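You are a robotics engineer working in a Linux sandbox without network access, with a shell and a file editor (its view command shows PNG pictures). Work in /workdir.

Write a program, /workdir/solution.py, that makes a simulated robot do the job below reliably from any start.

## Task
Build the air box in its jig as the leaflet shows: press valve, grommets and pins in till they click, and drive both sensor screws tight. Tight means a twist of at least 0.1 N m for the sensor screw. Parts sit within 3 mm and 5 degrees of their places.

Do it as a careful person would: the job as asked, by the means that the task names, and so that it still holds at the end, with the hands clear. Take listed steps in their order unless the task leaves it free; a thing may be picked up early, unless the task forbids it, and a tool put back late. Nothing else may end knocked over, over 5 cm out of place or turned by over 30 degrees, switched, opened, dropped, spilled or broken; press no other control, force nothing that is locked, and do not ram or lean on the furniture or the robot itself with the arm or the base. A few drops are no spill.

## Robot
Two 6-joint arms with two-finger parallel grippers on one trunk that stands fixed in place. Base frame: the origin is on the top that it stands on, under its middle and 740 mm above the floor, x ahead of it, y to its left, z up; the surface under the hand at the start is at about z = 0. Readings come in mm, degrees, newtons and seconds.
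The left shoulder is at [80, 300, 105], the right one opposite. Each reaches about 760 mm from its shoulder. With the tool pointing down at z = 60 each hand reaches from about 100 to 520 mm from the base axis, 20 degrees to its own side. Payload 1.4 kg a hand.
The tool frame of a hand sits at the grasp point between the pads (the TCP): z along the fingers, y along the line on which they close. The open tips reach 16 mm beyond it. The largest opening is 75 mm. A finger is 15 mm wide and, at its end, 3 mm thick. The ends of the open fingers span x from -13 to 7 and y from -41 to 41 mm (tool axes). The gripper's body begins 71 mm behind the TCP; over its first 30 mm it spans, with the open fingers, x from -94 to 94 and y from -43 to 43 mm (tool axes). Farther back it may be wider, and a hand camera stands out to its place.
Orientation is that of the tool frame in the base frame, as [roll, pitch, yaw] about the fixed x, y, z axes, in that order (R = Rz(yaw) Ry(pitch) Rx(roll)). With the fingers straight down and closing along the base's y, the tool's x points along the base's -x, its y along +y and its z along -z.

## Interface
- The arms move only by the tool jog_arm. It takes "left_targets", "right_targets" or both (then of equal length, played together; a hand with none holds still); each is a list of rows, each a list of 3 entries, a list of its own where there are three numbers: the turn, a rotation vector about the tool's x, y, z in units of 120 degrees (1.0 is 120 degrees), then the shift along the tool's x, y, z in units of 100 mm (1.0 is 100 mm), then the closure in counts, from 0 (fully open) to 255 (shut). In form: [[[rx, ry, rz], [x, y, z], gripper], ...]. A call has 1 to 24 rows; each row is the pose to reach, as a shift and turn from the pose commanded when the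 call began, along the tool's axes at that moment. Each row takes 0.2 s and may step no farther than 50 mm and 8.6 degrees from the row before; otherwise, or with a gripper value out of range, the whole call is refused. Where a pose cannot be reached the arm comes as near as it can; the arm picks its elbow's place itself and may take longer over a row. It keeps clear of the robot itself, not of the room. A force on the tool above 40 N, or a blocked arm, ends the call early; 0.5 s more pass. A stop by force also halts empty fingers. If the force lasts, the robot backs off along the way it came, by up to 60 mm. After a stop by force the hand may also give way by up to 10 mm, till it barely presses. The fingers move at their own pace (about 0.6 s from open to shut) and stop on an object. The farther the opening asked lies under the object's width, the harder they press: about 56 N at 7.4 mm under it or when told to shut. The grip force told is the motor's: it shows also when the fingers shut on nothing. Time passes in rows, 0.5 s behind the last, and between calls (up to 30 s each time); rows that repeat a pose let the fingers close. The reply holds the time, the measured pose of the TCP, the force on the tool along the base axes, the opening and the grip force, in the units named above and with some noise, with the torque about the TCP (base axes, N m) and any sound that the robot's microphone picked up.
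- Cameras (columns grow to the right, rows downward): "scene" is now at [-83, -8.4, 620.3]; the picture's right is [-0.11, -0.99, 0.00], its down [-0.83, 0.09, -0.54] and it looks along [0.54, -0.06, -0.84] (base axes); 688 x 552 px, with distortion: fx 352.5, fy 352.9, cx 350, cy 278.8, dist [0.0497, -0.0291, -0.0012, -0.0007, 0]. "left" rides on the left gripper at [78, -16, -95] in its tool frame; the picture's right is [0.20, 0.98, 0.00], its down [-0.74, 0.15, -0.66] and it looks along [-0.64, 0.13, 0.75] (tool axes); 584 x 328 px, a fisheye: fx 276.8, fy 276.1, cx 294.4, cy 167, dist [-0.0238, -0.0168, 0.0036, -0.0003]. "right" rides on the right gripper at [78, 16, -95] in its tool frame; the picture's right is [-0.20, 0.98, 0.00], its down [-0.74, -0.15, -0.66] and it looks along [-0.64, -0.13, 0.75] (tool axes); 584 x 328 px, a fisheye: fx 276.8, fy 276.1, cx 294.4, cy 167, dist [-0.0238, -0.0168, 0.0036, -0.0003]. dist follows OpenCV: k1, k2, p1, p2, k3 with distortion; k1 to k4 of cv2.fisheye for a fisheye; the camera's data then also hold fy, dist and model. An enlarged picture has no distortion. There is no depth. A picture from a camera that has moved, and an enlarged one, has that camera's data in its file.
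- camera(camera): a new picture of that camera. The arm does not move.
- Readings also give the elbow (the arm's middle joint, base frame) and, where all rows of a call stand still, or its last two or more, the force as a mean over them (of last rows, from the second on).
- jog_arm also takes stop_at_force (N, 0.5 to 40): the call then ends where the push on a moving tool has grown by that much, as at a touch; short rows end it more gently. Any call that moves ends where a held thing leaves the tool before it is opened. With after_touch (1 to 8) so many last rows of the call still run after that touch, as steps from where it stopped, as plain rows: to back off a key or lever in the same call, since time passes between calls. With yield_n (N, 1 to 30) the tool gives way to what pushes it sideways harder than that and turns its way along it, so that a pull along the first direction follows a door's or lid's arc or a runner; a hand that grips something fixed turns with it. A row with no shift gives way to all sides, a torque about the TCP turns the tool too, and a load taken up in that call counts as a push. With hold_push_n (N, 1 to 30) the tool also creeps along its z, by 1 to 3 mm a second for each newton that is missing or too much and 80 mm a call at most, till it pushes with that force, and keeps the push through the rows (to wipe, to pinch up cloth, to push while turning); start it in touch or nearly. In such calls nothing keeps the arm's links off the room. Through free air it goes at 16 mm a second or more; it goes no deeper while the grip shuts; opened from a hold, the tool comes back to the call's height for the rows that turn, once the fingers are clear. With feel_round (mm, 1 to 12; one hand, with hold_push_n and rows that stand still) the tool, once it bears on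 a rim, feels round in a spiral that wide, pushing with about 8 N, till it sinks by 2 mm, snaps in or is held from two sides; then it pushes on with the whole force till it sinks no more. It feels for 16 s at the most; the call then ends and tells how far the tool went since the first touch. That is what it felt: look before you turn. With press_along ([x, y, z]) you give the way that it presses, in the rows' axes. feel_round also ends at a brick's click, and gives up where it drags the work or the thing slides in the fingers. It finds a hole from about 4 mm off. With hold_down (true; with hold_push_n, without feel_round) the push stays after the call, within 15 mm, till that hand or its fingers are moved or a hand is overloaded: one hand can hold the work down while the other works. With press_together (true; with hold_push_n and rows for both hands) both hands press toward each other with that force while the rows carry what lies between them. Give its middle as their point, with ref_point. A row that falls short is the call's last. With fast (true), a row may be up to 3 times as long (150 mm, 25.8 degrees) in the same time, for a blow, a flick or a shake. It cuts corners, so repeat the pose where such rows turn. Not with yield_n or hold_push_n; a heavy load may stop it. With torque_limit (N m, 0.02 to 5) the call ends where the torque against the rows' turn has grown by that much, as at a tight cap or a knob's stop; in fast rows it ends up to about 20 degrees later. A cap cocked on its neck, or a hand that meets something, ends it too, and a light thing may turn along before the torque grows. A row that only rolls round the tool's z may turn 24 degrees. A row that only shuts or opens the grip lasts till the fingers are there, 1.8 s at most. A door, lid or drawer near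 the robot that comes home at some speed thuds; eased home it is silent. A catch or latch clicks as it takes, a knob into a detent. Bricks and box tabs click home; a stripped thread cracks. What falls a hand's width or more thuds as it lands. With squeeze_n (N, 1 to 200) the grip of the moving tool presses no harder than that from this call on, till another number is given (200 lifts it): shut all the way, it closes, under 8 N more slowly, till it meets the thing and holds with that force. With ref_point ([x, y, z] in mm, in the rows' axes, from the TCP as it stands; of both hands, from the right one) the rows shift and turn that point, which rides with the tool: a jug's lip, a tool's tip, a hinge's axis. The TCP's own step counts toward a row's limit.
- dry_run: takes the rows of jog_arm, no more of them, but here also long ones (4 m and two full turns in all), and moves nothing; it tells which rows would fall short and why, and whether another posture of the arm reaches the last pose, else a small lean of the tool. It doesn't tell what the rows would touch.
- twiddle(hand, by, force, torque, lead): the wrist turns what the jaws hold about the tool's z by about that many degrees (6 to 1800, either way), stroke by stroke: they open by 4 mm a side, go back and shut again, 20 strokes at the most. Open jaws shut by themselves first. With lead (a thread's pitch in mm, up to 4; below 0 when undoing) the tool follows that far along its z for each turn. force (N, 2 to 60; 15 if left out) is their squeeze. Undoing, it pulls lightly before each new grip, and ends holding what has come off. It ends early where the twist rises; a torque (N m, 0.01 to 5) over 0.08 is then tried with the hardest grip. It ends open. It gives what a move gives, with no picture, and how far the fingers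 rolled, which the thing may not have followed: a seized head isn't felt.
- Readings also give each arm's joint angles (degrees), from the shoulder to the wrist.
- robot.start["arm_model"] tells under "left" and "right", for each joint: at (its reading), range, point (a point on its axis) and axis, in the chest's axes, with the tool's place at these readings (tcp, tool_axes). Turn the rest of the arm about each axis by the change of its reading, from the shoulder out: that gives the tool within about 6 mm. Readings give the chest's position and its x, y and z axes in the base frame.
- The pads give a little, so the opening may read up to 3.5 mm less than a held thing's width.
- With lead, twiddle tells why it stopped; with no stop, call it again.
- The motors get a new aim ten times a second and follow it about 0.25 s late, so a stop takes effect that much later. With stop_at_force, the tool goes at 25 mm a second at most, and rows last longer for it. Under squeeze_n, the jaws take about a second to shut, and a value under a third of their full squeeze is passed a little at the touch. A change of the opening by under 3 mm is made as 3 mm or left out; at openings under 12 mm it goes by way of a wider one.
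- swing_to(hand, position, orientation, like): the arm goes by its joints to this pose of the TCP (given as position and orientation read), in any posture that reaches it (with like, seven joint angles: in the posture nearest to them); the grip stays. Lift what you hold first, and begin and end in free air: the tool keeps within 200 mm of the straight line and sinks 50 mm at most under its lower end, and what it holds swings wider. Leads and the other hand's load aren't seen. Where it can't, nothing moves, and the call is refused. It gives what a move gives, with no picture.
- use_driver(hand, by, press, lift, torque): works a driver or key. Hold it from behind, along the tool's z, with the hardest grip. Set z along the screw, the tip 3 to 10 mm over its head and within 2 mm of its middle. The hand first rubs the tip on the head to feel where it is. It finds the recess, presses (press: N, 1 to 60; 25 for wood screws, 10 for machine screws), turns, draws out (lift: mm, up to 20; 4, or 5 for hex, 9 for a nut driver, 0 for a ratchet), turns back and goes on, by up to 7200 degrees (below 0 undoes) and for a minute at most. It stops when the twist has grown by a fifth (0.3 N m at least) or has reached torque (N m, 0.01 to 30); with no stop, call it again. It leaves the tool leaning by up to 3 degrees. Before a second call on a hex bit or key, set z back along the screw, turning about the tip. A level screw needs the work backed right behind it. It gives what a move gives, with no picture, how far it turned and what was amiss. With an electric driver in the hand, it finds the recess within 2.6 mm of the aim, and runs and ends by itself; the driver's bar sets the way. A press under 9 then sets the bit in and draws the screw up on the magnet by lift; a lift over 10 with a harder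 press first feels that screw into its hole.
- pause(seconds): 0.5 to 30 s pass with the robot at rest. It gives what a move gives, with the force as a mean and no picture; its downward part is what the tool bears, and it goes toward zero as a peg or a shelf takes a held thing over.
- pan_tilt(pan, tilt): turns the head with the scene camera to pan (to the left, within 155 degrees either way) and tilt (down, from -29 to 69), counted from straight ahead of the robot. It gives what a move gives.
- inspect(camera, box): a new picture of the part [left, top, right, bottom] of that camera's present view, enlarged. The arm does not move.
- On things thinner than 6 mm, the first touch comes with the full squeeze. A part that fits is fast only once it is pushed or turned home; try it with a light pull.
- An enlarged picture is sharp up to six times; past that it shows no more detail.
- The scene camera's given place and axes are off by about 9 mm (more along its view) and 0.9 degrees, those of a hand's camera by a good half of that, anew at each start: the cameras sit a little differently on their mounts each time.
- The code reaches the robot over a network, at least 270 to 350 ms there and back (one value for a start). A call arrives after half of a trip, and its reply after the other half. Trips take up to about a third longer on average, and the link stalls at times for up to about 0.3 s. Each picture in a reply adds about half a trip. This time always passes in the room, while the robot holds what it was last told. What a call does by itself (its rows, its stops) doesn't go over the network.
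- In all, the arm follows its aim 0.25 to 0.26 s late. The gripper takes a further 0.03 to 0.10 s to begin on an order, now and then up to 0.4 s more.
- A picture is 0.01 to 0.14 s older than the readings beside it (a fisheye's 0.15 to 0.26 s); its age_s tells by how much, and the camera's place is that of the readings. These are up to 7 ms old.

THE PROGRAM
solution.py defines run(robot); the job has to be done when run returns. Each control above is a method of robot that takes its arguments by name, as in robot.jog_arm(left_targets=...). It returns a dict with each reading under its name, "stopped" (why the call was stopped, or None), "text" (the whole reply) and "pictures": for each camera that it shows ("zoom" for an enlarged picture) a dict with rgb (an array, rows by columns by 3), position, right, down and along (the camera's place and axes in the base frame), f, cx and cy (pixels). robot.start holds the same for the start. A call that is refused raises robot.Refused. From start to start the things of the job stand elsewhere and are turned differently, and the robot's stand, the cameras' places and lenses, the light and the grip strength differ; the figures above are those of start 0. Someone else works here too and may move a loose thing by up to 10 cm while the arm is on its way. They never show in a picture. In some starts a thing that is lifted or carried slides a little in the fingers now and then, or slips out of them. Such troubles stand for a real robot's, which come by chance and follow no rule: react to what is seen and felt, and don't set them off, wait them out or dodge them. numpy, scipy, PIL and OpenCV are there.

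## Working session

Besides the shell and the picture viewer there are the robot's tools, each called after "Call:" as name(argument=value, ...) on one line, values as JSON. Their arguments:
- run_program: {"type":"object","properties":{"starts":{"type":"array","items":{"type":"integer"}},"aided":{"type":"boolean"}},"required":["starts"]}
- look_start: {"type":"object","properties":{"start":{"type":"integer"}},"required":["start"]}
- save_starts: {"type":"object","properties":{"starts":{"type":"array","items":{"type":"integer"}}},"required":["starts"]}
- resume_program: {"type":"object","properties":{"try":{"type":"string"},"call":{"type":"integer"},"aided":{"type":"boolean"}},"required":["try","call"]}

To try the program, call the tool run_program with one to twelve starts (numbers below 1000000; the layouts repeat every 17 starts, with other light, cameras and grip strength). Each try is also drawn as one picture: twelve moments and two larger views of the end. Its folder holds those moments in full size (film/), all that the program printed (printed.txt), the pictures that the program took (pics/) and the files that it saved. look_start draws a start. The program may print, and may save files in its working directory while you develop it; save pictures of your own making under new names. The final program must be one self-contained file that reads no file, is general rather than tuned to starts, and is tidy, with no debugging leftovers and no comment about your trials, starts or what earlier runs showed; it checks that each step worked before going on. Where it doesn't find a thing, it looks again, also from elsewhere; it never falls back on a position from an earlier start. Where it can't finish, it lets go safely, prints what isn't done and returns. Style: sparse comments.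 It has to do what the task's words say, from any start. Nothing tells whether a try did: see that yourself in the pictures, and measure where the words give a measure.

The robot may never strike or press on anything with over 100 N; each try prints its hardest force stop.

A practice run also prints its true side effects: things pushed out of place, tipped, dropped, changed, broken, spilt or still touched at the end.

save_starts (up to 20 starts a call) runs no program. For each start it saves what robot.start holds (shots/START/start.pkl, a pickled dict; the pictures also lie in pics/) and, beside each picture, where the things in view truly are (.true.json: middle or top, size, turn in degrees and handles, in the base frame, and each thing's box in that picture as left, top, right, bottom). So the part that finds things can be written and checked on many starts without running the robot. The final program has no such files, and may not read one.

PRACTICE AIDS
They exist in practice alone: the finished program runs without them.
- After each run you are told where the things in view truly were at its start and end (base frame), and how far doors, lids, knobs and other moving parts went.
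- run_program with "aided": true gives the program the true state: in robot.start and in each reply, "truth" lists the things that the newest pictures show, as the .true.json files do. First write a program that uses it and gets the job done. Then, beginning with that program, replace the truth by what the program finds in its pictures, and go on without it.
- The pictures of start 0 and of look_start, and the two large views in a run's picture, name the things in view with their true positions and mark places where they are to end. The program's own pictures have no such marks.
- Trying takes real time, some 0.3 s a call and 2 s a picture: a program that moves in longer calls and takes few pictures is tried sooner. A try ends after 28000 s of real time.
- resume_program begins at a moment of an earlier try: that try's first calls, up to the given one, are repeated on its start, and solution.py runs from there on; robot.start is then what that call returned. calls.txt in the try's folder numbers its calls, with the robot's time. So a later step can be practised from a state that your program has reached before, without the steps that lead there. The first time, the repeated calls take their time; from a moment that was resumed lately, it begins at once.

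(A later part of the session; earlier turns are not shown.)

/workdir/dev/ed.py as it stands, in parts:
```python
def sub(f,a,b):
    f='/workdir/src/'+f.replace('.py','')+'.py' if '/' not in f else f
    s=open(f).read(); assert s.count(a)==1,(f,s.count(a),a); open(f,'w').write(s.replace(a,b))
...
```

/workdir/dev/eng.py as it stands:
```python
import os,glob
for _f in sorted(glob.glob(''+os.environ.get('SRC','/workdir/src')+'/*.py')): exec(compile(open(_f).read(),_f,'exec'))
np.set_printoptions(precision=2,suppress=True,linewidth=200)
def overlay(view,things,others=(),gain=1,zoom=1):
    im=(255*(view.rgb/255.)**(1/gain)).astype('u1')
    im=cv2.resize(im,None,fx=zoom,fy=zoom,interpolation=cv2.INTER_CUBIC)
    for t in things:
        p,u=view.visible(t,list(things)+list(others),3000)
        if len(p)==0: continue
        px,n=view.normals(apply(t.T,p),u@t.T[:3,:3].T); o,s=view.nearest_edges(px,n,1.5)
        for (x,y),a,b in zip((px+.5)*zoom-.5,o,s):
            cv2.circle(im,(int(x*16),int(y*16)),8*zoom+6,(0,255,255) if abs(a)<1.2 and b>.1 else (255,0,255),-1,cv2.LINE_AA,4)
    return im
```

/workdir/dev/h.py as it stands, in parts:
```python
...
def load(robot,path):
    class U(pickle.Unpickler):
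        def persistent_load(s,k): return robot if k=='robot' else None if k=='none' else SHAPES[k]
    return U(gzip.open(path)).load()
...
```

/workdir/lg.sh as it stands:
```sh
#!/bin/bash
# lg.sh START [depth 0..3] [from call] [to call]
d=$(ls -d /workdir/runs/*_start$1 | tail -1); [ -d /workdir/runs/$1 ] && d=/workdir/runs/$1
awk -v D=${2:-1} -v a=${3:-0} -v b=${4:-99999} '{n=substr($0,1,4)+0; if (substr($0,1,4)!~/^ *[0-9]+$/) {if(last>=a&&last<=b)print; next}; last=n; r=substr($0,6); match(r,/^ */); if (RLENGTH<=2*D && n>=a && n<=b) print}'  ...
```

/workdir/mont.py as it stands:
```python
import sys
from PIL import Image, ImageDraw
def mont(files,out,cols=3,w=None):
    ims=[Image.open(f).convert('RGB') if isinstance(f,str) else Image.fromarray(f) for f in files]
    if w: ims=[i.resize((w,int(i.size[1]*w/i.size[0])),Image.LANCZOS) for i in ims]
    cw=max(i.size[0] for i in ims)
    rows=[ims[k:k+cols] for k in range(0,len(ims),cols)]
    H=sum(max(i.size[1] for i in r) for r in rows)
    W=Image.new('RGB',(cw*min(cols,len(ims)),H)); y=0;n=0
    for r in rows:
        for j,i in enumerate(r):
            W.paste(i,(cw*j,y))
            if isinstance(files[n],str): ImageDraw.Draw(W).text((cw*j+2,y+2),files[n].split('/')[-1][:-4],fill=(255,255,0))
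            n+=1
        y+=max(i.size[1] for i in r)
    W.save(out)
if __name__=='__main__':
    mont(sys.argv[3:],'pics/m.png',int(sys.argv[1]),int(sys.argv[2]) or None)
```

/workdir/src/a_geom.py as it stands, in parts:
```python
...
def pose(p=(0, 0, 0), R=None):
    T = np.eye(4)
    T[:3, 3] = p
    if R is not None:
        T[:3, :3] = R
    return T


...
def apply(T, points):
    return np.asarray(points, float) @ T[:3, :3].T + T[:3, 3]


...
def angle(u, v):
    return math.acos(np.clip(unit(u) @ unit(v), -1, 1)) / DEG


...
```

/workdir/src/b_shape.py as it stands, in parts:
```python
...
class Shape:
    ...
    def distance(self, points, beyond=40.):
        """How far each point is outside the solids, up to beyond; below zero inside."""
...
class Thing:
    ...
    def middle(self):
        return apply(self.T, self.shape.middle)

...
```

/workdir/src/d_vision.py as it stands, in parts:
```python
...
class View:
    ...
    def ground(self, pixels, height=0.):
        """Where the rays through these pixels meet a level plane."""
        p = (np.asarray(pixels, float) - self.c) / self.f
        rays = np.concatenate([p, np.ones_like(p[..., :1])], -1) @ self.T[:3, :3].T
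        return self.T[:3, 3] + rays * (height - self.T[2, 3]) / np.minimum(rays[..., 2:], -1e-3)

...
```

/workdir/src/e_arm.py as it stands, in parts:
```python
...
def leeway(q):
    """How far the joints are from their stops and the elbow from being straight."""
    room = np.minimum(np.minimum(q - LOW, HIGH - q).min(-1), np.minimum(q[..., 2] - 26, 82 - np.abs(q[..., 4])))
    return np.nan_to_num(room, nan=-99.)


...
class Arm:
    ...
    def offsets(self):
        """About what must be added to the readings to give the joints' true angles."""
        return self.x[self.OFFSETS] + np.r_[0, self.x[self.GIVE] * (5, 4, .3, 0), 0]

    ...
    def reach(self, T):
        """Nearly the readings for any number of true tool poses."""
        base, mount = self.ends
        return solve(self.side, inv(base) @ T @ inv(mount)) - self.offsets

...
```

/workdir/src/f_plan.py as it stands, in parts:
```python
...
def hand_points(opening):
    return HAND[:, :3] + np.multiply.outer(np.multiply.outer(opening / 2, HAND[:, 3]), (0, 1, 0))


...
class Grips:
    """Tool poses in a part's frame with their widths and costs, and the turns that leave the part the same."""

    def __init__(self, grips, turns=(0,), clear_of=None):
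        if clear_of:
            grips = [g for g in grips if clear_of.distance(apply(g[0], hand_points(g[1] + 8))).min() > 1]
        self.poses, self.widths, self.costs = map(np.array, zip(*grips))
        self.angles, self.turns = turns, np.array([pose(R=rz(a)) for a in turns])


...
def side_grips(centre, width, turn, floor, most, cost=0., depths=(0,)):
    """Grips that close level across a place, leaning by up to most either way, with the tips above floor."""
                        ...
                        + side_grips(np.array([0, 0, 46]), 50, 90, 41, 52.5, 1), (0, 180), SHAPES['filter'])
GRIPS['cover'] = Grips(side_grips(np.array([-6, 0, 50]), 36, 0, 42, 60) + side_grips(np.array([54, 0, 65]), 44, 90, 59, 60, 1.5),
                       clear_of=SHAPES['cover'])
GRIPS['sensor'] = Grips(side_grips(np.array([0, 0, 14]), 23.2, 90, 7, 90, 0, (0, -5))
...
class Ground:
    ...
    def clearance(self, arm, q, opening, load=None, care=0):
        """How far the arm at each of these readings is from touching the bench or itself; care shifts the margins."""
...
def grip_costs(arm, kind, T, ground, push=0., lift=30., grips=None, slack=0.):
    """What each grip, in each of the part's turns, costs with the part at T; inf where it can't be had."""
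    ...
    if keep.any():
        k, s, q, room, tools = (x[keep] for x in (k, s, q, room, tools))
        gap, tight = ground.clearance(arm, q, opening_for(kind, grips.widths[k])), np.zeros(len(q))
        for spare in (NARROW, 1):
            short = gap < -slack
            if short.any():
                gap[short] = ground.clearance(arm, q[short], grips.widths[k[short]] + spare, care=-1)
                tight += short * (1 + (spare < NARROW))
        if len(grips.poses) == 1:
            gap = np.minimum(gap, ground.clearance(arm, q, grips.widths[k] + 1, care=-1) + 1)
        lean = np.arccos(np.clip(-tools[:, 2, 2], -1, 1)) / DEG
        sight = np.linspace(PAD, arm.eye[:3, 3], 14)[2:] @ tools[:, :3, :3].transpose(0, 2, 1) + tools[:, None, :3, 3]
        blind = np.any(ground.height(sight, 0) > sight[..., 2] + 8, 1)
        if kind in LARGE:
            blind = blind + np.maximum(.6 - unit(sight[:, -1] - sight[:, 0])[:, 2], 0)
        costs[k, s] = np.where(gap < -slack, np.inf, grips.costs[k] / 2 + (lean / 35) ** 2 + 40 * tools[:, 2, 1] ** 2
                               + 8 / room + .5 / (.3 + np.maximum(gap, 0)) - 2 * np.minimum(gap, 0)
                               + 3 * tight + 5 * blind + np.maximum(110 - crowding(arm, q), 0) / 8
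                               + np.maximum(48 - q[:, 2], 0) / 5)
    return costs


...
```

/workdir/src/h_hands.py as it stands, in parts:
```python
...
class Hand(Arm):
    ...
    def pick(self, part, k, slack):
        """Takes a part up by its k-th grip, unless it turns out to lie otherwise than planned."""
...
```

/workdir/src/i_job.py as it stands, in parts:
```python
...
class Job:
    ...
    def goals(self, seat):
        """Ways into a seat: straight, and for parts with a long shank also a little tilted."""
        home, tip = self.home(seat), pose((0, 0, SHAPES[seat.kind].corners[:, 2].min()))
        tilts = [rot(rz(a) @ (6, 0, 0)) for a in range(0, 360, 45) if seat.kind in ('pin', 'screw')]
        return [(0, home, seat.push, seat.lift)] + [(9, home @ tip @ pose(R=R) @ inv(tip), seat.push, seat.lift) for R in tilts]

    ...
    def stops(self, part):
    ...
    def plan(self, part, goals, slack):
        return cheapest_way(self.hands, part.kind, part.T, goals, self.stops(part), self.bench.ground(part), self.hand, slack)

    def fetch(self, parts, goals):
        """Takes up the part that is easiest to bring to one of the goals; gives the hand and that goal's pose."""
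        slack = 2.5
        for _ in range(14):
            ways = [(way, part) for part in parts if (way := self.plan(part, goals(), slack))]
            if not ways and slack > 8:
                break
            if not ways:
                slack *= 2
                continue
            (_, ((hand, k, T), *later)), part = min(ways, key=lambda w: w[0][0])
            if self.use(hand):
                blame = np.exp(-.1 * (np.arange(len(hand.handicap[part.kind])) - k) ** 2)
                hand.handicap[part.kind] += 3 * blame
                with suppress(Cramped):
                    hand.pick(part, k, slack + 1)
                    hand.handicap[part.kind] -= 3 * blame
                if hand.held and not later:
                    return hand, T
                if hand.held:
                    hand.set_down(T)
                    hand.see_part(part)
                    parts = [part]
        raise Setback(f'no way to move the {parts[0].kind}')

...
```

```bash
cd /workdir; for s in 172 173 175 176 178 179 181 185 186; do echo "== $s"; awk '/STEP 13/,/STEP 15/' runs/038_start$s/log.txt | grep -E "feel_way [0-9]|stir|felt" | awk '/feel_way/{print "  lean",$NF; next} /stir/{last=$0; next} /felt/{sub(/.*TRUE-est/,"",last); printf "    %s %s %s P %s | %s\n",$3,$4,$5,$7,last}' | head -24; done 2>/dev/null | head -150
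```

```text
== 172
  lean 40
    [9.0 -0.9 10.1] P 0.00 |  [-0.7 -1.3 -1.8] tilt 1/0
    [0.2 1.3 1.5] P 0.98 |  [-0.9 -1.4 -1.3] tilt 0/1
  lean 51
    [7.8 0.6 7.4] P 0.00 |  [-1.6 -1.0 1.2] tilt 1/0
    [-0.6 -0.8 -0.7] P 0.99 |  [-1.3 0.4 1.3] tilt 0/0
== 173
  lean 35
    [8.8 -2.3 7.2] P 0.00 |  [-0.7 -0.6 1.1] tilt 2/1
    [-0.0 1.2 -0.6] P 0.99 |  [-0.9 0.1 0.9] tilt 1/1
  lean 49
    [8.2 0.4 7.2] P 0.00 |  [-0.3 0.5 1.1] tilt 0/0
    [-0.6 -1.3 -0.6] P 0.98 |  [-0.5 0.3 0.9] tilt 0/0
== 175
  lean 62
    [9.2 -0.7 8.2] P 0.00 |  [-0.4 1.0 0.0] tilt 6/1
    [2.9 -0.6 2.5] P 0.22 |  [-1.2 -0.4 1.7] tilt 3/2
    [2.8 -1.3 2.2] P 0.35 |  [-1.0 0.4 2.0] tilt 4/1
    [2.7 0.4 2.5] P 0.59 |  [-0.9 -0.3 1.6] tilt 4/1
    [3.2 -0.7 2.6] P 0.77 |  [-0.5 -0.2 1.6] tilt 4/1
    [7.2 -2.1 6.4] P 0.00 |  [-1.4 0.2 1.8] tilt 4/1
    [3.4 -0.8 2.7] P 0.63 |  [-0.7 -0.0 1.5] tilt 4/1
    [3.5 -0.2 2.5] P 0.51 |  [-0.8 0.4 1.7] tilt 4/1
  lean 62
    [8.2 -1.4 7.9] P 0.00 |  [-0.6 0.6 0.2] tilt 5/1
    [-0.7 -1.0 -0.1] P 0.98 |  [-0.8 -0.1 0.2] tilt 1/1
  lean 76
    [10.2 -1.2 6.7] P 0.00 |  [1.0 -0.4 1.5] tilt 2/0
    [3.1 0.7 0.3] P 0.81 |  [0.2 -1.4 3.9] tilt 2/1
    [10.3 -6.0 5.7] P 0.00 |  [1.1 1.2 2.5] tilt 3/2
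    [4.3 -0.1 0.1] P 0.79 |  [1.0 -0.5 4.1] tilt 1/0
    [11.5 -2.3 6.6] P 0.00 |  [0.9 -0.4 1.6] tilt 2/2
    [6.3 0.1 2.0] P 0.06 |  [0.0 -0.7 3.2] tilt 1/1
    [0.3 2.0 -1.3] P 0.92 |  [-0.0 -1.6 1.5] tilt 0/0
== 176
  lean 40
    [10.1 -3.7 9.7] P 0.00 |  [-0.7 -0.4 -1.4] tilt 0/1
    [1.4 1.1 1.3] P 0.98 |  [-0.0 -0.2 -0.9] tilt 0/0
  lean 79
    [10.0 -1.1 8.1] P 0.00 |  [-0.1 -0.2 0.1] tilt 1/0
    [2.9 -0.7 1.3] P 0.76 |  [0.2 -0.7 2.8] tilt 3/1
    [1.8 1.5 -0.7] P 0.99 |  [-0.8 0.2 0.9] tilt 0/1
== 178
  lean 45
    [6.8 -2.4 9.9] P 0.00 |  [0.7 -0.2 -1.0] tilt 4/0
    [1.5 -2.9 8.0] P 0.00 |  [-0.0 -0.1 0.9] tilt 3/2
    [1.9 -1.8 4.6] P 0.05 |  [-0.4 -0.9 0.4] tilt 4/1
    [1.4 -0.4 0.6] P 0.98 |  [0.0 -0.4 0.3] tilt 0/1
  lean 57
    [7.6 0.6 6.3] P 0.00 |  [1.4 -0.7 2.6] tilt 3/0
    [0.0 -1.9 -1.8] P 0.99 |  [1.0 0.7 2.6] tilt 0/0
== 179
  lean 56
    [6.9 1.4 8.0] P 0.00 |  [0.2 -0.1 0.3] tilt 1/0
    [2.3 -2.6 2.9] P 0.09 |  [0.8 0.8 1.4] tilt 2/1
    [0.0 0.9 -0.8] P 0.99 |  [1.1 0.4 1.1] tilt 0/0
  lean 30
    [8.0 2.4 9.3] P 0.00 |  [-0.3 0.5 -1.1] tilt 7/0
    [1.5 -0.4 0.7] P 0.99 |  [-1.0 0.4 -0.4] tilt 0/1
== 181
  lean 49
    [7.7 -1.0 7.8] P 0.00 |  [0.5 -0.7 0.7] tilt 1/0
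    [-0.5 1.4 -0.4] P 0.99 |  [-0.4 -1.1 0.8] tilt 0/0
  lean 41
    [8.1 0.4 6.5] P 0.00 |  [0.5 0.5 2.0] tilt 1/0
    [-0.0 -0.6 -1.6] P 0.99 |  [-0.4 0.6 2.2] tilt 0/0
== 185
  lean 41
    [6.6 -0.1 8.4] P 0.00 |  [-1.5 -0.8 0.4] tilt 3/0
    [-2.2 -0.2 4.0] P 0.12 |  [-1.6 -0.7 0.8] tilt 3/0
    [0.8 1.7 0.6] P 0.96 |  [-0.7 -0.5 0.3] tilt 0/1
  lean 55
    [9.5 1.7 7.1] P 0.00 |  [-0.1 1.0 1.5] tilt 0/0
    [-0.0 -1.0 -1.3] P 0.99 |  [-0.6 0.6 1.8] tilt 0/0
== 186
  lean 38
    [6.4 -0.6 7.3] P 0.00 |  [-0.6 0.2 1.4] tilt 0/0
    [-1.7 0.9 3.6] P 0.10 |  [-1.4 -0.4 1.2] tilt 0/1
    [-0.2 1.0 -0.2] P 0.94 |  [-1.0 -0.4 1.0] tilt 0/0
  lean 75
    [9.7 2.3 8.3] P 0.00 |  [1.1 0.4 0.5] tilt 4/0
    [4.6 2.1 7.0] P 0.00 |  [2.3 -0.3 1.8] tilt 3/1
    [2.6 1.2 1.9] P 0.36 |  [2.3 -0.3 2.8] tilt 3/1
    [-0.0 1.4 1.0] P 0.86 |  [1.9 0.3 1.8] tilt 4/0
    [-0.2 1.1 1.2] P 0.91 |  [2.1 -0.4 1.6] tilt 4/0
```

```bash
cd /workdir/dev; cat ed.py g1.py; cat > _e.py <<'EOF'
from ed import *
sub('f_plan','''        if len(grips.poses) == 1:
            gap''','''        if arm.held:
            gap''')
sub('f_plan','''+ np.maximum(48 - q[:, 2], 0) / 5)''','''+ np.maximum(48 - q[:, 2], 0) / 5 + (kind == 'screw') * np.maximum(lean - 62, 0))''')
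sub('i_job','''                with suppress(Cramped):
                    hand.pick(part, k, slack + 1)
                    hand.handicap[part.kind] -= 3 * blame
''','''                try:
                    hand.pick(part, k, slack + 1)
                    hand.handicap[part.kind] -= 3 * blame
                except Cramped:
                    slack += 1
''')
EOF
python _e.py; cat > _t.py <<'EOF'
from eng import *
for kind,gr in (('cover',side_grips(np.array([-6, 0, 50]), 36, 0, 42, 60) + side_grips(np.array([54, 0, 65]), 44, 90, 59, 60, 1.5)),):
    sh=SHAPES[kind]; n=0
    for g in gr:
        d=sh.distance(apply(g[0], hand_points(g[1] + 8))).min()
        d2=[sh.distance(apply(g[0]@pose((x,0,0)), hand_points(g[1] + 4))).min() for x in (-5,0,5)]
        if d>1: print(n,g[1],round(angle(g[0][:3,2],-UP)),g[0][:3,2].round(2),g[0][:3,3].round(1),round(d,1),np.round(d2,1)); n+=1
EOF
python _t.py
```

```text
def sub(f,a,b):
    f='/workdir/src/'+f.replace('.py','')+'.py' if '/' not in f else f
    s=open(f).read(); assert s.count(a)==1,(f,s.count(a),a); open(f,'w').write(s.replace(a,b))
def cut(f,a,b,new):
    """replace from a up to (not including) b"""
    f='/workdir/src/'+f.replace('.py','')+'.py' if '/' not in f else f
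    s=open(f).read(); i=s.index(a); j=s.index(b,i+1) if b else len(s); open(f,'w').write(s[:i]+new+s[j:])
import sys
from h import *
ims=[]
for a in sys.argv[1:]:
    s,n=map(int,a.split(':'))
    h,v=restore(s,n); b=h.bench; job=h.job
    c=b.one('cover'); homes=[c.T@pose(x.at) for x in SEATS if x.kind=='screw']
    look=v.ground(v.size/2,homes[0][2,3]); home=min(homes,key=lambda T:norm(v.project(T[:3,3])-v.size/2))
    part=min(b.all('screw'),key=lambda t:norm(t.middle-home[:3,3]))
    h.locate(v,h.around(),(part,)); others=h.around()
    home=min([c.T@pose(x.at) for x in SEATS if x.kind=='screw'],key=lambda T:norm(T[:3,3]-home[:3,3]))
    part.cov=spread((.5,.5,4,1.5,1.5,.1))
    out=[]
    for z in np.r_[-7.5:4.6:1.5]:
        sup=fit_best(v,part,others,[raised(home,z)]); out.append((sup,z,part.T))
    print(a,' '.join(f'{z}:{s_:.2f}/{between(home,T)[2]:.1f}' for s_,z,T in out))
    sup,z,part.T=max(out,key=lambda o:o[0]); print('  best',fm(between(home,part.T)),tr(part),'sensor',tr(b.one('sensor')),'cover',tr(c))
    o=overlay(v,[part,b.one('sensor')],others,1.5); p=(v.project(part.middle)*1.5).astype(int); ims.append(cv2.resize(o[max(p[1]-150,0):p[1]+150,max(p[0]-150,0):p[0]+150],(500,500)))
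cv2.imwrite('/workdir/pics/m.png',np.hstack(ims)[...,::-1])
0 36 60 [ 0.87  0.   -0.5 ] [-12.4   0.   55.4] 3.0 [ 2.   2.  -1.3]
1 36 53 [ 0.79  0.   -0.61] [-11.7   0.   56.6] 3.0 [ 2.  2. -1.]
2 36 45 [ 0.71  0.   -0.71] [-10.9   0.   57.6] 3.0 [ 2.   2.  -0.5]
3 36 38 [ 0.61  0.   -0.79] [-10.1   0.   58.3] 3.0 [ 2.  2. -0.]
4 36 30 [ 0.5   0.   -0.87] [-9.1  0.  58.7] 3.0 [2.  2.  0.5]
5 36 23 [ 0.38  0.   -0.92] [-8.1  0.  58.8] 3.0 [2.  2.  1.1]
6 36 15 [ 0.26  0.   -0.97] [-7.1  0.  58.7] 3.0 [2.  2.  1.7]
7 36 8 [ 0.13  0.   -0.99] [-6.1  0.  58.2] 3.0 [2. 2. 2.]
8 36 0 [ 0.  0. -1.] [-5.  0. 58.] 3.5 [2. 2. 2.]
9 36 8 [-0.13  0.   -0.99] [-4.   0.  57.9] 2.7 [0.2 0.9 2. ]
10 36 23 [-0.38  0.   -0.92] [-2.   0.  57.9] 1.1 [-1.9 -0.8 -1.6]
11 36 53 [-0.79  0.   -0.61] [-0.3 -0.  56.6] 1.6 [ 2.   0.3 -1.1]
12 36 45 [-0.71  0.   -0.71] [-1.1 -0.  57.6] 3.0 [ 2.   2.  -0.5]
13 36 38 [-0.61  0.   -0.79] [-1.9 -0.  58.3] 3.0 [ 2.  2. -0.]
14 36 30 [-0.5   0.   -0.87] [-2.9 -0.  58.7] 3.0 [2.  2.  0.5]
15 36 23 [-0.38  0.   -0.92] [-3.9 -0.  58.8] 3.0 [2.  2.  1.1]
16 36 15 [-0.26  0.   -0.97] [-4.9 -0.  58.7] 3.0 [2.  2.  1.7]
17 36 8 [-0.13  0.   -0.99] [-5.9 -0.  58.2] 3.0 [2. 2. 2.]
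18 36 0 [-0.  0. -1.] [-7.  0. 58.] 3.5 [2. 2. 2.]
19 36 8 [ 0.13 -0.   -0.99] [-8.   0.  57.9] 3.0 [2. 2. 2.]
20 36 15 [ 0.26 -0.   -0.97] [-9.  0. 58.] 3.0 [1.7 2.  2. ]
21 36 23 [ 0.38 -0.   -0.92] [-10.    0.   57.9] 3.0 [1.1 2.  2. ]
22 36 30 [ 0.5  -0.   -0.87] [-10.9   0.   57.4] 3.0 [0.5 2.  2. ]
23 36 38 [ 0.61 -0.   -0.79] [-11.7   0.   56.7] 3.0 [-0.  2.  2.]
24 36 45 [ 0.71 -0.   -0.71] [-12.4   0.   55.8] 3.0 [-0.5  2.   2. ]
25 44 60 [ 0.    0.87 -0.5 ] [54.  -6.4 72.4] 3.0 [ 2.   2.1 -0.8]
26 44 53 [ 0.    0.79 -0.61] [54.  -5.7 73.6] 3.0 [ 2.   2.  -0.8]
27 44 45 [ 0.    0.71 -0.71] [54.  -4.9 74.6] 3.0 [ 2.1  2.2 -0.5]
28 44 38 [ 0.    0.61 -0.79] [54.  -4.1 75.3] 3.0 [ 2.1  2.  -0. ]
29 44 30 [ 0.    0.5  -0.87] [54.  -3.1 75.7] 3.0 [2.1 2.2 0.5]
30 44 23 [ 0.    0.38 -0.92] [54.  -2.1 75.8] 3.0 [2.1 2.5 1.1]
31 44 15 [ 0.    0.26 -0.97] [54.  -1.1 75.7] 3.0 [2.  2.4 1.7]
32 44 8 [ 0.    0.13 -0.99] [54.  -0.1 75.2] 3.0 [2.  2.1 2.2]
33 44 0 [ 0.  0. -1.] [54.   1.  74.5] 3.0 [2.1 2.  1.9]
34 44 8 [-0.   -0.13 -0.99] [54.   2.  74.9] 3.0 [2.  2.2 2.2]
35 44 15 [-0.   -0.26 -0.97] [54.  3. 75.] 3.0 [1.7 2.5 2.4]
36 44 23 [-0.   -0.38 -0.92] [54.   4.  74.9] 3.0 [1.1 2.2 2.4]
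37 44 30 [-0.   -0.5  -0.87] [54.   4.9 74.4] 3.0 [0.5 2.1 2.2]
38 44 38 [-0.   -0.61 -0.79] [54.   5.7 73.7] 3.0 [-0.  2.  2.]
39 44 45 [-0.   -0.71 -0.71] [54.   6.4 72.8] 3.0 [-0.5  2.2  2. ]
40 44 53 [-0.   -0.79 -0.61] [54.   7.  72.3] 1.9 [-1.7  1.9  2.2]
41 44 60 [-0.   -0.87 -0.5 ] [54.   6.4 72.4] 3.0 [ 2.   2.1 -0.8]
42 44 53 [-0.   -0.79 -0.61] [54.   5.7 73.6] 3.0 [ 2.   2.  -0.8]
43 44 45 [-0.   -0.71 -0.71] [54.   4.9 74.6] 3.0 [ 2.1  2.2 -0.5]
44 44 38 [-0.   -0.61 -0.79] [54.   4.1 75.3] 3.0 [ 2.1  2.  -0. ]
45 44 30 [-0.   -0.5  -0.87] [54.   3.1 75.7] 3.0 [2.1 2.2 0.5]
46 44 23 [-0.   -0.38 -0.92] [54.   2.1 75.8] 3.0 [2.1 2.5 1.1]
47 44 15 [-0.   -0.26 -0.97] [54.   1.1 75.7] 3.0 [2.  2.4 1.7]
48 44 8 [-0.   -0.13 -0.99] [54.   0.1 75.2] 3.0 [2.  2.1 2.2]
49 44 0 [-0. -0. -1.] [54.  -1.  74.5] 3.0 [2.1 2.  1.9]
50 44 8 [ 0.    0.13 -0.99] [54.  -2.  74.9] 3.0 [2.  2.2 2.2]
51 44 15 [ 0.    0.26 -0.97] [54. -3. 75.] 3.0 [1.7 2.5 2.4]
52 44 23 [ 0.    0.38 -0.92] [54.  -4.  74.9] 3.0 [1.1 2.2 2.4]
53 44 30 [ 0.    0.5  -0.87] [54.  -4.9 74.4] 3.0 [0.5 2.1 2.2]
54 44 38 [ 0.    0.61 -0.79] [54.  -5.7 73.7] 3.0 [-0.  2.  2.]
55 44 45 [ 0.    0.71 -0.71] [54.  -6.4 72.8] 3.0 [-0.5  2.2  2. ]
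56 44 53 [ 0.    0.79 -0.61] [54.  -7.  72.3] 1.9 [-1.7  1.9  2.2]
```

```bash
cd /workdir; awk '/STEP 7/,0' runs/038_start174/log.txt | grep -v -E "locate|settle" | cut -c1-170 | head -60
```

```text
 325 STEP 7 fit the cover robot 636s real 861s cpu 100s mem 303
 325       plan cover [525.5 -672.3 38.5] 0.7s 16.68 r38 r23
 325   pick right cover k 44 at [525.5 -672.3 38.5] tilt 0
 329     see cover  [1.8 -0.5 -0.1 0.0 0.1 0.0] sup 0.78 TRUE-est [-1.3 0.8 0.6] tilt 0/0 dyaw -0
 329     way_in lean 37 aside 0.00 spare 16.00
 335     shut 43.20
 337     grip [0.7 0.2 1.5 0.0 0.3 0.5] sup 0.75 w 43.20 TRUE-est [-1.6 0.8 0.1] tilt 3/3 dyaw -0
 337   set_down [208.0 -816.0 0.0] tilt 0
 341     grip [-0.2 -0.0 0.2 0.0 -0.2 0.0] sup 0.73 w 43.20 TRUE-est [-1.8 1.5 -0.8] tilt 3/3 dyaw -1
 348     see cover  [-0.2 -0.0 -0.6 0.1 0.0 0.1] sup 0.80 TRUE-est [-0.8 1.1 0.1] tilt 0/0 dyaw -0
 348       plan cover [207.8 -816.1 38.9] 0.1s 2.72 r23
 348   pick right cover k 10 at [207.8 -816.1 38.9] tilt 0
 351     see cover  [-1.7 -0.2 0.8 -0.2 0.2 -0.0] sup 0.78 TRUE-est [0.7 1.1 -0.7] tilt 0/0 dyaw -0
 351     way_in lean 23 aside 0.00 spare 16.00
 358     shut 39.00
 360   pick -> the cover is not where it was w 46.10
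 360 !! Setback: the cover is not where it was
 360    at persist fit fetch pick
 360   recover
 373   survey 
 373       plan cover [208.6 -819.1 39.1] 0.1s 8.62 r23
 373   pick right cover k 10 at [208.6 -819.1 39.1] tilt 0
 378     see cover  [-2.8 -1.3 0.7 -0.2 0.2 -0.2] sup 0.75 TRUE-est [2.0 1.2 -0.8] tilt 0/0 dyaw 0
 378     way_in lean 23 aside 0.00 spare 16.00
 385     shut 39.00
 387   pick -> the cover is not where it was w 46.10
 387 !! Setback: the cover is not where it was
 387    at persist fit fetch pick
 387   recover
 400   survey 
 400       plan cover [206.1 -817.9 39.3] 0.8s 12.22 r23 r8
 400   pick right cover k 46 at [206.1 -817.9 39.3] tilt 0
 404     see cover  [-1.9 -2.2 -0.1 -0.2 0.0 -0.3] sup 0.78 TRUE-est [1.7 2.0 -0.2] tilt 0/0 dyaw -0
 404     way_in lean 23 aside 0.00 spare 16.00
 410     TEXT ['stopped in row 1 (right hand): the force on the tool passed its limit at 40 N (the readings are from after the stop); the commanded pose is now the measur
 412     shut 43.50
 414     grip [0.7 0.1 1.3 -0.2 0.5 -0.2] sup 0.81 w 43.50 TRUE-est [-1.1 1.1 -0.9] tilt 2/2 dyaw 0
 414   set_down [528.0 -160.0 0.0] tilt 0
 416     TEXT ['stopped in row 9 (right hand): the held thing left the tool; the commanded pose is now the measured one'] stopped in row 9 (right hand): the held thing le
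 416 !! Setback: the cover is not where it was
 416    at persist fit fetch set_down travel steer play call lose
 416   recover
 429   survey 
 429       plan cover [248.5 -800.6 39.0] 0.9s None
 429       plan cover [248.5 -800.6 39.0] 0.8s None
 429       plan cover [248.5 -800.6 39.0] 0.8s None
 429 !! Setback: no way to move the cover
 429    at persist fit fetch
 429   recover
 438   survey 
 438       plan cover [248.5 -800.6 39.0] 0.9s None
 438       plan cover [248.5 -800.6 39.0] 0.8s None
 438       plan cover [248.5 -800.6 39.0] 0.9s None
 438 !! Setback: no way to move the cover
 438    at persist fit fetch
 438 GAVE UP fit the cover
 439 END housing [1.0 0.0 47.0] -90.00 0 [12.0, 82.0]
 439 END filter [-1.0 0.0 66.0] 90.00 0 [37.0, 95.0]
 439 END cover [-87.0 -500.0 39.0] 12.00 0 [0.0, 79.0]
 439 END sensor [-146.0 -157.0 24.0] 150.00 0 [0.0, 48.0]
```

```bash
cd /workdir/dev; cat > _t.py <<'EOF'
from h import *
class R: start=pickle.load(open('/workdir/shots/0/start.pkl','rb'))
job,n=load(R,'/workdir/runs/038_start174/cp/7.pkl'); b=job.bench
c=b.one('cover'); c.T=pose((248.5,-800.6,0),rz(12))
print([ (l.split()[0],l.split()[-1]) for l in open('/workdir/runs/038_start174/calls.txt') if 416<=int(l.split()[0])<=430])
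seat=[s for s in SEATS if s.kind=='cover'][0]
g=b.ground(c)
for h in job.hands:
    co=grip_costs(h,'cover',c.T,g,slack=2.5).min(1); print(h.name,[(k,round(x,1)) for k,x in enumerate(co) if np.isfinite(x)])
print(job.plan(c,job.goals(seat),2.5))
print([r[:2,3].round() for r,_ in job.stops(c)][::8])
EOF
python _t.py 2>&1 | cut -c1-600
```

```text
[('416', 'jog_arm'), ('417', 'swing_to'), ('418', 'dry_run'), ('419', 'jog_arm'), ('420', 'jog_arm'), ('421', 'inspect'), ('422', 'inspect'), ('423', 'inspect'), ('424', 'inspect'), ('425', 'inspect'), ('426', 'inspect'), ('427', 'inspect'), ('428', 'inspect'), ('429', 'inspect'), ('430', 'inspect')]
left []
right []
None
[array([296., 256.]), array([332., 292.]), array([380., 272.]), array([176., 196.]), array([ 208., -816.]), array([284., 304.]), array([ 236., -856.]), array([428., 284.]), array([ 218., -801.]), array([ 188., -801.])]
```

```bash
cd /workdir/dev; cat >> _t.py <<'EOF'
h=job.hands[1]; gr=GRIPS['cover']
print('offsets',h.offsets.round(1),h.x[h.BASE].round(1))
for k,G in enumerate(gr.poses):
    T=c.T@G; q=h.reach(T)
    if np.isfinite(q).all() and k>=25: print(k,q.round(0),round(float(leeway(q)),1),round(float(leeway(h.reach(T+30*RISE))),1),round(g.clearance(h,q[None],60)[0],1))
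print(np.argwhere(b.unknown>1).min(0)+CORNER if b.unknown.max()>1 else None, b.unknown.max())
print([(t.kind,t.middle.round()) for t in b.things if t.middle[1]<-500])
EOF
python _t.py 2>&1 | cut -c1-300 | tail -22
```

```text
[('416', 'jog_arm'), ('417', 'swing_to'), ('418', 'dry_run'), ('419', 'jog_arm'), ('420', 'jog_arm'), ('421', 'inspect'), ('422', 'inspect'), ('423', 'inspect'), ('424', 'inspect'), ('425', 'inspect'), ('426', 'inspect'), ('427', 'inspect'), ('428', 'inspect'), ('429', 'inspect'), ('430', 'inspect')
left []
right []
None
[array([296., 256.]), array([332., 292.]), array([380., 272.]), array([176., 196.]), array([ 208., -816.]), array([284., 304.]), array([ 236., -856.]), array([428., 284.]), array([ 218., -801.]), array([ 188., -801.])]
offsets [-0.   0.4  0.4  3.4 -0.  -1.9] [15.6 -0.5 -2.1 -0.1 -0.8  0.1]
34 [ -63.   46.   52.   70.   -3. -163.] -44.9 -44.9 33.8
35 [ -62.   38.   70.   54.   -5. -163.] -44.7 -44.7 -11.4
36 [ -62.   31.   83.   39.   -7. -163.] -44.8 -44.8 -25.7
37 [ -61.   27.   95.   25.   -9. -163.] -45.2 -45.2 -40.6
38 [ -60.   24.  104.   11.  -11. -164.] -46.0 -46.0 -55.9
39 [ -60.   23.  113.   -4.  -13. -165.] -47.2 -47.1 -71.3
40 [ -59.   24.  119.  -19.  -15. -167.] -48.7 -48.7 -85.8
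41 [-61.  24. 106. -12. -15.  10.] 67.5 67.5 -88.9
42 [-62.  26.  96.   3. -13.  12.] 69.2 66.1 -71.2
43 [-63.  30.  85.  17. -11.  13.] 59.3 54.0 -53.4
44 [-63.  36.  72.  32.  -9.  14.] 46.0 39.5 -35.8
45 [-64.  45.  55.  48.  -7.  14.] 29.1 19.7 -18.6
46 [-65.  60.  24.  70.  -5.  15.] -2.2 -99.0 -2.2
[ 578 -970] 280.0
[('stand', array([ 295., -591.,   59.])), ('cover', array([ 248., -801.,   40.])), ('screw', array([ 111., -559.,    4.]))]
```

```bash
cd /workdir/dev; cat > _t2.py <<'EOF'
from eng import *
print({k:len(v.poses) for k,v in GRIPS.items()})
for k in LARGE: print(k,[(round(w),round(angle(G[:3,2],-UP))) for G,w in zip(GRIPS[k].poses,GRIPS[k].widths) if SHAPES[k].distance(apply(G,hand_points(w+4))).min()<1.5])
EOF
python _t2.py; cat > _e.py <<'EOF'
from ed import *
sub('f_plan','''clear_of.distance(apply(g[0], hand_points(g[1] + 8))).min() > 1]''','''clear_of.distance(apply(g[0], hand_points(g[1] + 4))).min() > 1.5]''')
sub('f_plan','''GRIPS['cover'] = Grips(side_grips(np.array([-6, 0, 50]), 36, 0, 42, 60) + side_grips(np.array([54, 0, 65]), 44, 90, 59, 60, 1.5),
                       clear_of=SHAPES['cover'])''','''GRIPS['cover'] = Grips(side_grips(np.array([-6, 0, 50]), 36, 0, 42, 60) + [
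    g for turn in (90, 45, 135, 0) for g in side_grips(np.array([54, 0, 65]), 44, turn, 59, 52.5, 1.5 if turn == 90 else 4)],
    clear_of=SHAPES['cover'])''')
EOF
python _e.py; python _t2.py; cat > _t.py <<'EOF'
from h import *
class R: start=pickle.load(open('/workdir/shots/0/start.pkl','rb'))
job,n=load(R,'/workdir/runs/038_start174/cp/7.pkl'); b=job.bench
for h in job.hands: h.handicap = {kind: np.zeros(len(grips.poses)) for kind, grips in GRIPS.items()}
c=b.one('cover'); seat=[s for s in SEATS if s.kind=='cover'][0]
for T in (c.T,pose((248.5,-800.6,0),rz(12))):
    c.T=T; t=time.time(); r=job.plan(c,job.goals(seat),2.5)
    print(time.time()-t, r and (r[0],[(a.name,k,T[:2,3].round()) for a,k,T in r[1]]))
EOF
python _t.py
```

```text
{'valve': 76, 'grommet': 76, 'pin': 84, 'screw': 90, 'housing': 87, 'filter': 56, 'cover': 57, 'sensor': 200}
housing [(4, 38), (4, 23), (4, 8), (4, 30), (4, 38), (4, 23), (4, 8), (4, 30), (3, 38), (3, 23), (3, 8), (3, 30), (3, 38), (3, 38), (3, 23), (3, 8), (3, 30), (3, 38), (4, 38), (4, 23), (4, 8), (4, 30), (4, 38), (4, 23), (4, 8), (4, 30), (3, 38), (3, 23), (3, 8), (3, 30), (3, 38), (3, 38), (3, 23), (3, 8), (3, 30), (3, 38), (38, 8)]
filter []
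cover [(36, 8), (36, 23), (36, 53)]
{'valve': 76, 'grommet': 76, 'pin': 84, 'screw': 90, 'housing': 2, 'filter': 56, 'cover': 137, 'sensor': 200}
housing []
filter []
cover []
1.0399267673492432 (np.float64(18.613219524020664), [('right', np.int64(70), array([ 180., -772.])), ('right', np.int64(13), array([ 335., -301.]))])
0.9006173610687256 (np.float64(17.25879004616969), [('right', np.int64(96), array([ 180., -772.])), ('right', np.int64(6), array([ 335., -301.]))])
```

```bash
cd /workdir/dev; cat > _e.py <<'EOF'
from ed import *
sub('f_plan','''clear_of.distance(apply(g[0], hand_points(g[1] + 4))).min() > 1.5]''','''clear_of.distance(apply(g[0], hand_points(g[1] + 8))).min() > gap]''')
sub('f_plan','''clear_of=None):''','''clear_of=None, gap=1.):''')
sub('f_plan','''    clear_of=SHAPES['cover'])''','''    clear_of=SHAPES['cover'], gap=2.8)''')
EOF
python _e.py; python _t2.py; python _t.py; cd ..; for s in 178 179 181 172 185 175 173; do echo "== $s"; grep -B7 -A1 '!!' runs/038_start$s/log.txt | grep -v -E "locate|settle|plan" | sed -E "s/  +/ /g; s/TRUE-est/T-e/" | cut -c1-150; done
```

```text
{'valve': 76, 'grommet': 76, 'pin': 84, 'screw': 90, 'housing': 87, 'filter': 56, 'cover': 132, 'sensor': 200}
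housing [(4, 38), (4, 23), (4, 8), (4, 30), (4, 38), (4, 23), (4, 8), (4, 30), (3, 38), (3, 23), (3, 8), (3, 30), (3, 38), (3, 38), (3, 23), (3, 8), (3, 30), (3, 38), (4, 38), (4, 23), (4, 8), (4, 30), (4, 38), (4, 23), (4, 8), (4, 30), (3, 38), (3, 23), (3, 8), (3, 30), (3, 38), (3, 38), (3, 23), (3, 8), (3, 30), (3, 38), (38, 8)]
filter []
cover []
0.9801533222198486 (np.float64(18.613219524020664), [('right', np.int64(68), array([ 180., -772.])), ('right', np.int64(13), array([ 335., -301.]))])
0.8891539573669434 (np.float64(17.25879004616969), [('right', np.int64(92), array([ 180., -772.])), ('right', np.int64(6), array([ 335., -301.]))])
== 178
 668 feel_way -> True True
 670 STEP 12 fit the sensor robot 1486s real 1924s cpu 208s mem 353
 670 pick right sensor k 158 at [178.0 -572.4 24.4] tilt 1
 674 see sensor the sensor is not where it was [0.0 0.0 0.0 0.0 0.0 0.0] sup 0.00 T-e [63.0 16.4 -6.4] tilt 90/1 dyaw 27
 674 pick -> the sensor is not where it was w 46.60
 674 !! Setback: the sensor is not where it was
 674 at persist fit fetch pick see_part
== 179
 63 see screw [-0.9 0.2 0.2 0.1 0.4 -5.4] sup 0.89 T-e [0.0 -0.5 -0.7] tilt 78/78
 63 STEP 1 fit the housing robot 121s real 309s cpu 47s mem 291
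 63 pick right sensor k 63 at [266.2 -173.6 35.7] tilt 0
 66 see sensor the sensor is not where it was [0.0 0.0 0.0 0.0 0.0 0.0] sup 0.01 T-e [36.8 -42.4 -12.7] tilt 61/0 dyaw -18
 66 pick -> the sensor is not where it was w 35.60
 66 !! Setback: the sensor is not where it was
 66 at persist fit make_room clear_away fetch pick see_part
== 181
 91 see screw [-0.4 -0.2 0.0 0.2 0.1 -0.1] sup 0.92 T-e [-0.1 0.8 -0.4] tilt 77/77
 91 STEP 1 fit the housing robot 147s real 345s cpu 49s mem 297
 91 pick right valve k 34 at [301.8 -100.7 21.0] tilt 0
 94 see valve the valve is not where it was [0.0 0.0 0.0 0.0 0.0 0.0] sup 0.02 T-e [15.2 -87.3 -0.0] tilt 0/0
 94 pick -> the valve is not where it was w 34.60
 94 !! Setback: the valve is not where it was
 94 at persist fit make_room clear_away fetch pick see_part
--
 626 see pin [-0.1 -0.6 0.0 0.1 0.2 -0.3] sup 0.91 T-e [-0.6 0.0 -0.0] tilt 90/90
 626 way_in lean 15 aside 1.26 spare 5.00
 635 shut 0.00
 637 pick -> the pin is not where it was w 12.00
 637 !! Setback: the pin is not where it was
 637 at persist fit fetch pick
--
 653 pick left pin k 12 at [236.4 290.3 8.0] tilt 90
 657 see pin [0.5 -0.4 0.1 -0.2 -0.2 1.4] sup 0.84 T-e [-0.9 0.1 -0.1] tilt 90/89
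 657 way_in lean 26 aside 2.24 spare 12.00
 659 TEXT ["left hand out of reach, approached as far as the arm can: row 2 (row 2: the arm would meet the robot's body; short by 6.0 mm and 2.0 degre
 659 pick -> out of reach w 27.90
 659 !! Setback: out of reach
--
 862 see screw [-0.6 -0.1 -0.1 0.5 0.1 3.9] sup 0.83 T-e [0.1 0.9 -0.3] tilt 78/78
 862 way_in lean 14 aside 3.68 spare 10.00
 869 shut 0.00
 871 pick -> the screw is not where it was w 12.00
 871 !! Setback: the screw is not where it was
 871 at persist fit fetch pick
== 172
 63 see screw [0.2 -0.7 -0.1 -0.3 -0.3 -3.3] sup 0.93 T-e [-0.8 1.1 -0.4] tilt 78/78
 67 see screw the screw is not where it was [0.0 0.0 0.0 0.0 0.0 0.0] sup 0.01 T-e [-72.7 50.4 -0.5] tilt 78/78
 67 !! Setback: the screw is not where it was
 67 at persist take_stock see_part
== 185
 234 see screw [0.7 0.1 0.1 -0.1 0.5 0.9] sup 0.83 T-e [-0.4 -0.3 -0.5] tilt 78/78
 234 way_in lean 25 aside 0.00 spare 10.00
 243 shut 0.00
 245 pick -> the screw is not where it was w 11.90
 245 !! Setback: the screw is not where it was
 245 at persist fit make_room clear_away fetch pick
== 175
 511 press 30 True [-0.1 3.1 -5.2] [0.6 0.3 0.1] snap T-e [-1.0 -2.8 4.5] tilt 0/1
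 511 feel_way -> True True
 513 STEP 10 fit the pin robot 1049s real 1337s cpu 143s mem 339
 513 pick left pin k 24 at [181.0 363.9 8.0] tilt 90
 514 pick -> the arm would meet the robot w 21.40
 514 !! Setback: the arm would meet the robot
 514 at persist fit fetch pick travel check
== 173
```

```bash
cd /workdir; for a in "185 234 247" "181 626 639" "181 862 873"; do CW=170 ./lg.sh $(echo $a | cut -d' ' -f1) 3 $(echo $a | cut -d' ' -f2-) | grep -v locate; done; grep -A3 -m1 "pick" <(./lg.sh 185 2 246 330)
```

```text
 234 see screw [0.7 0.1 0.1 -0.1 0.5 0.9] sup 0.83 T-e [-0.4 -0.3 -0.5] tilt 78/78
 234 way_in lean 25 aside 0.00 spare 10.00
 237 settle 0.31
 240 settle 4.44
 242 settle 3.93
 243 shut 0.00
 245 pick -> the screw is not where it was w 11.90
 245 !! Setback: the screw is not where it was
 245 at persist fit make_room clear_away fetch pick
 245 recover
 626 see pin [-0.1 -0.6 0.0 0.1 0.2 -0.3] sup 0.91 T-e [-0.6 0.0 -0.0] tilt 90/90
 626 way_in lean 15 aside 1.26 spare 5.00
 629 settle 1.66
 632 settle 12.65
 634 settle 13.12
 635 shut 0.00
 637 pick -> the pin is not where it was w 12.00
 637 !! Setback: the pin is not where it was
 637 at persist fit fetch pick
 637 recover
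 862 see screw [-0.6 -0.1 -0.1 0.5 0.1 3.9] sup 0.83 T-e [0.1 0.9 -0.3] tilt 78/78
 862 way_in lean 14 aside 3.68 spare 10.00
 863 settle 0.62
 866 settle 5.91
 868 settle 4.28
 869 shut 0.00
 871 pick -> the screw is not where it was w 12.00
 871 !! Setback: the screw is not where it was
 871 at persist fit fetch pick
 871 recover
 271 pick left housing k 3 at [482.0 195.4 34.8] tilt 0
 276 see housing [0.5 -0.4 -0.3 0.0 -0.3 -0.1] sup 0.82 T-e [-0.3 0.1 0.6] tilt 0/0 dyaw -0
 276 way_in lean 15 aside 0.00 spare 16.00
 280 shut 3.50
```

```bash
cd /workdir; ls runs/038_start185/ov | awk -F_ '$1>=230&&$1<=240'; ls runs/038_start181/ov | awk -F_ '($1>=622&&$1<=630)||($1>=858&&$1<=865)'; cat ov.sh; COLS=3 W=520 ./ov.sh 185:234 181:626 181:862
```

```text
0234_l_see.jpg
0626_l_see.jpg
0862_r_see.jpg
#!/bin/bash
# ov.sh START:CALL ... -> montage of overlays (raw picture if there is none)
cd /workdir; f=()
for a in "$@"; do r=${a%%:*}; n=${a##*:}; d=$(ls -d runs/*_start$r 2>/dev/null| tail -1); [ -d runs/$r ] && d=runs/$r
 g=$(ls $d/ov/$(printf %04d $n)_* 2>/dev/null | head -1); [ -z "$g" ] && g=$(cd dev; python -c "import h; print(h.picfile('$(basename $d)',$n))"); f+=($g); done
python mont.py ${COLS:-3} ${W:-500} "${f[@]}"
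```

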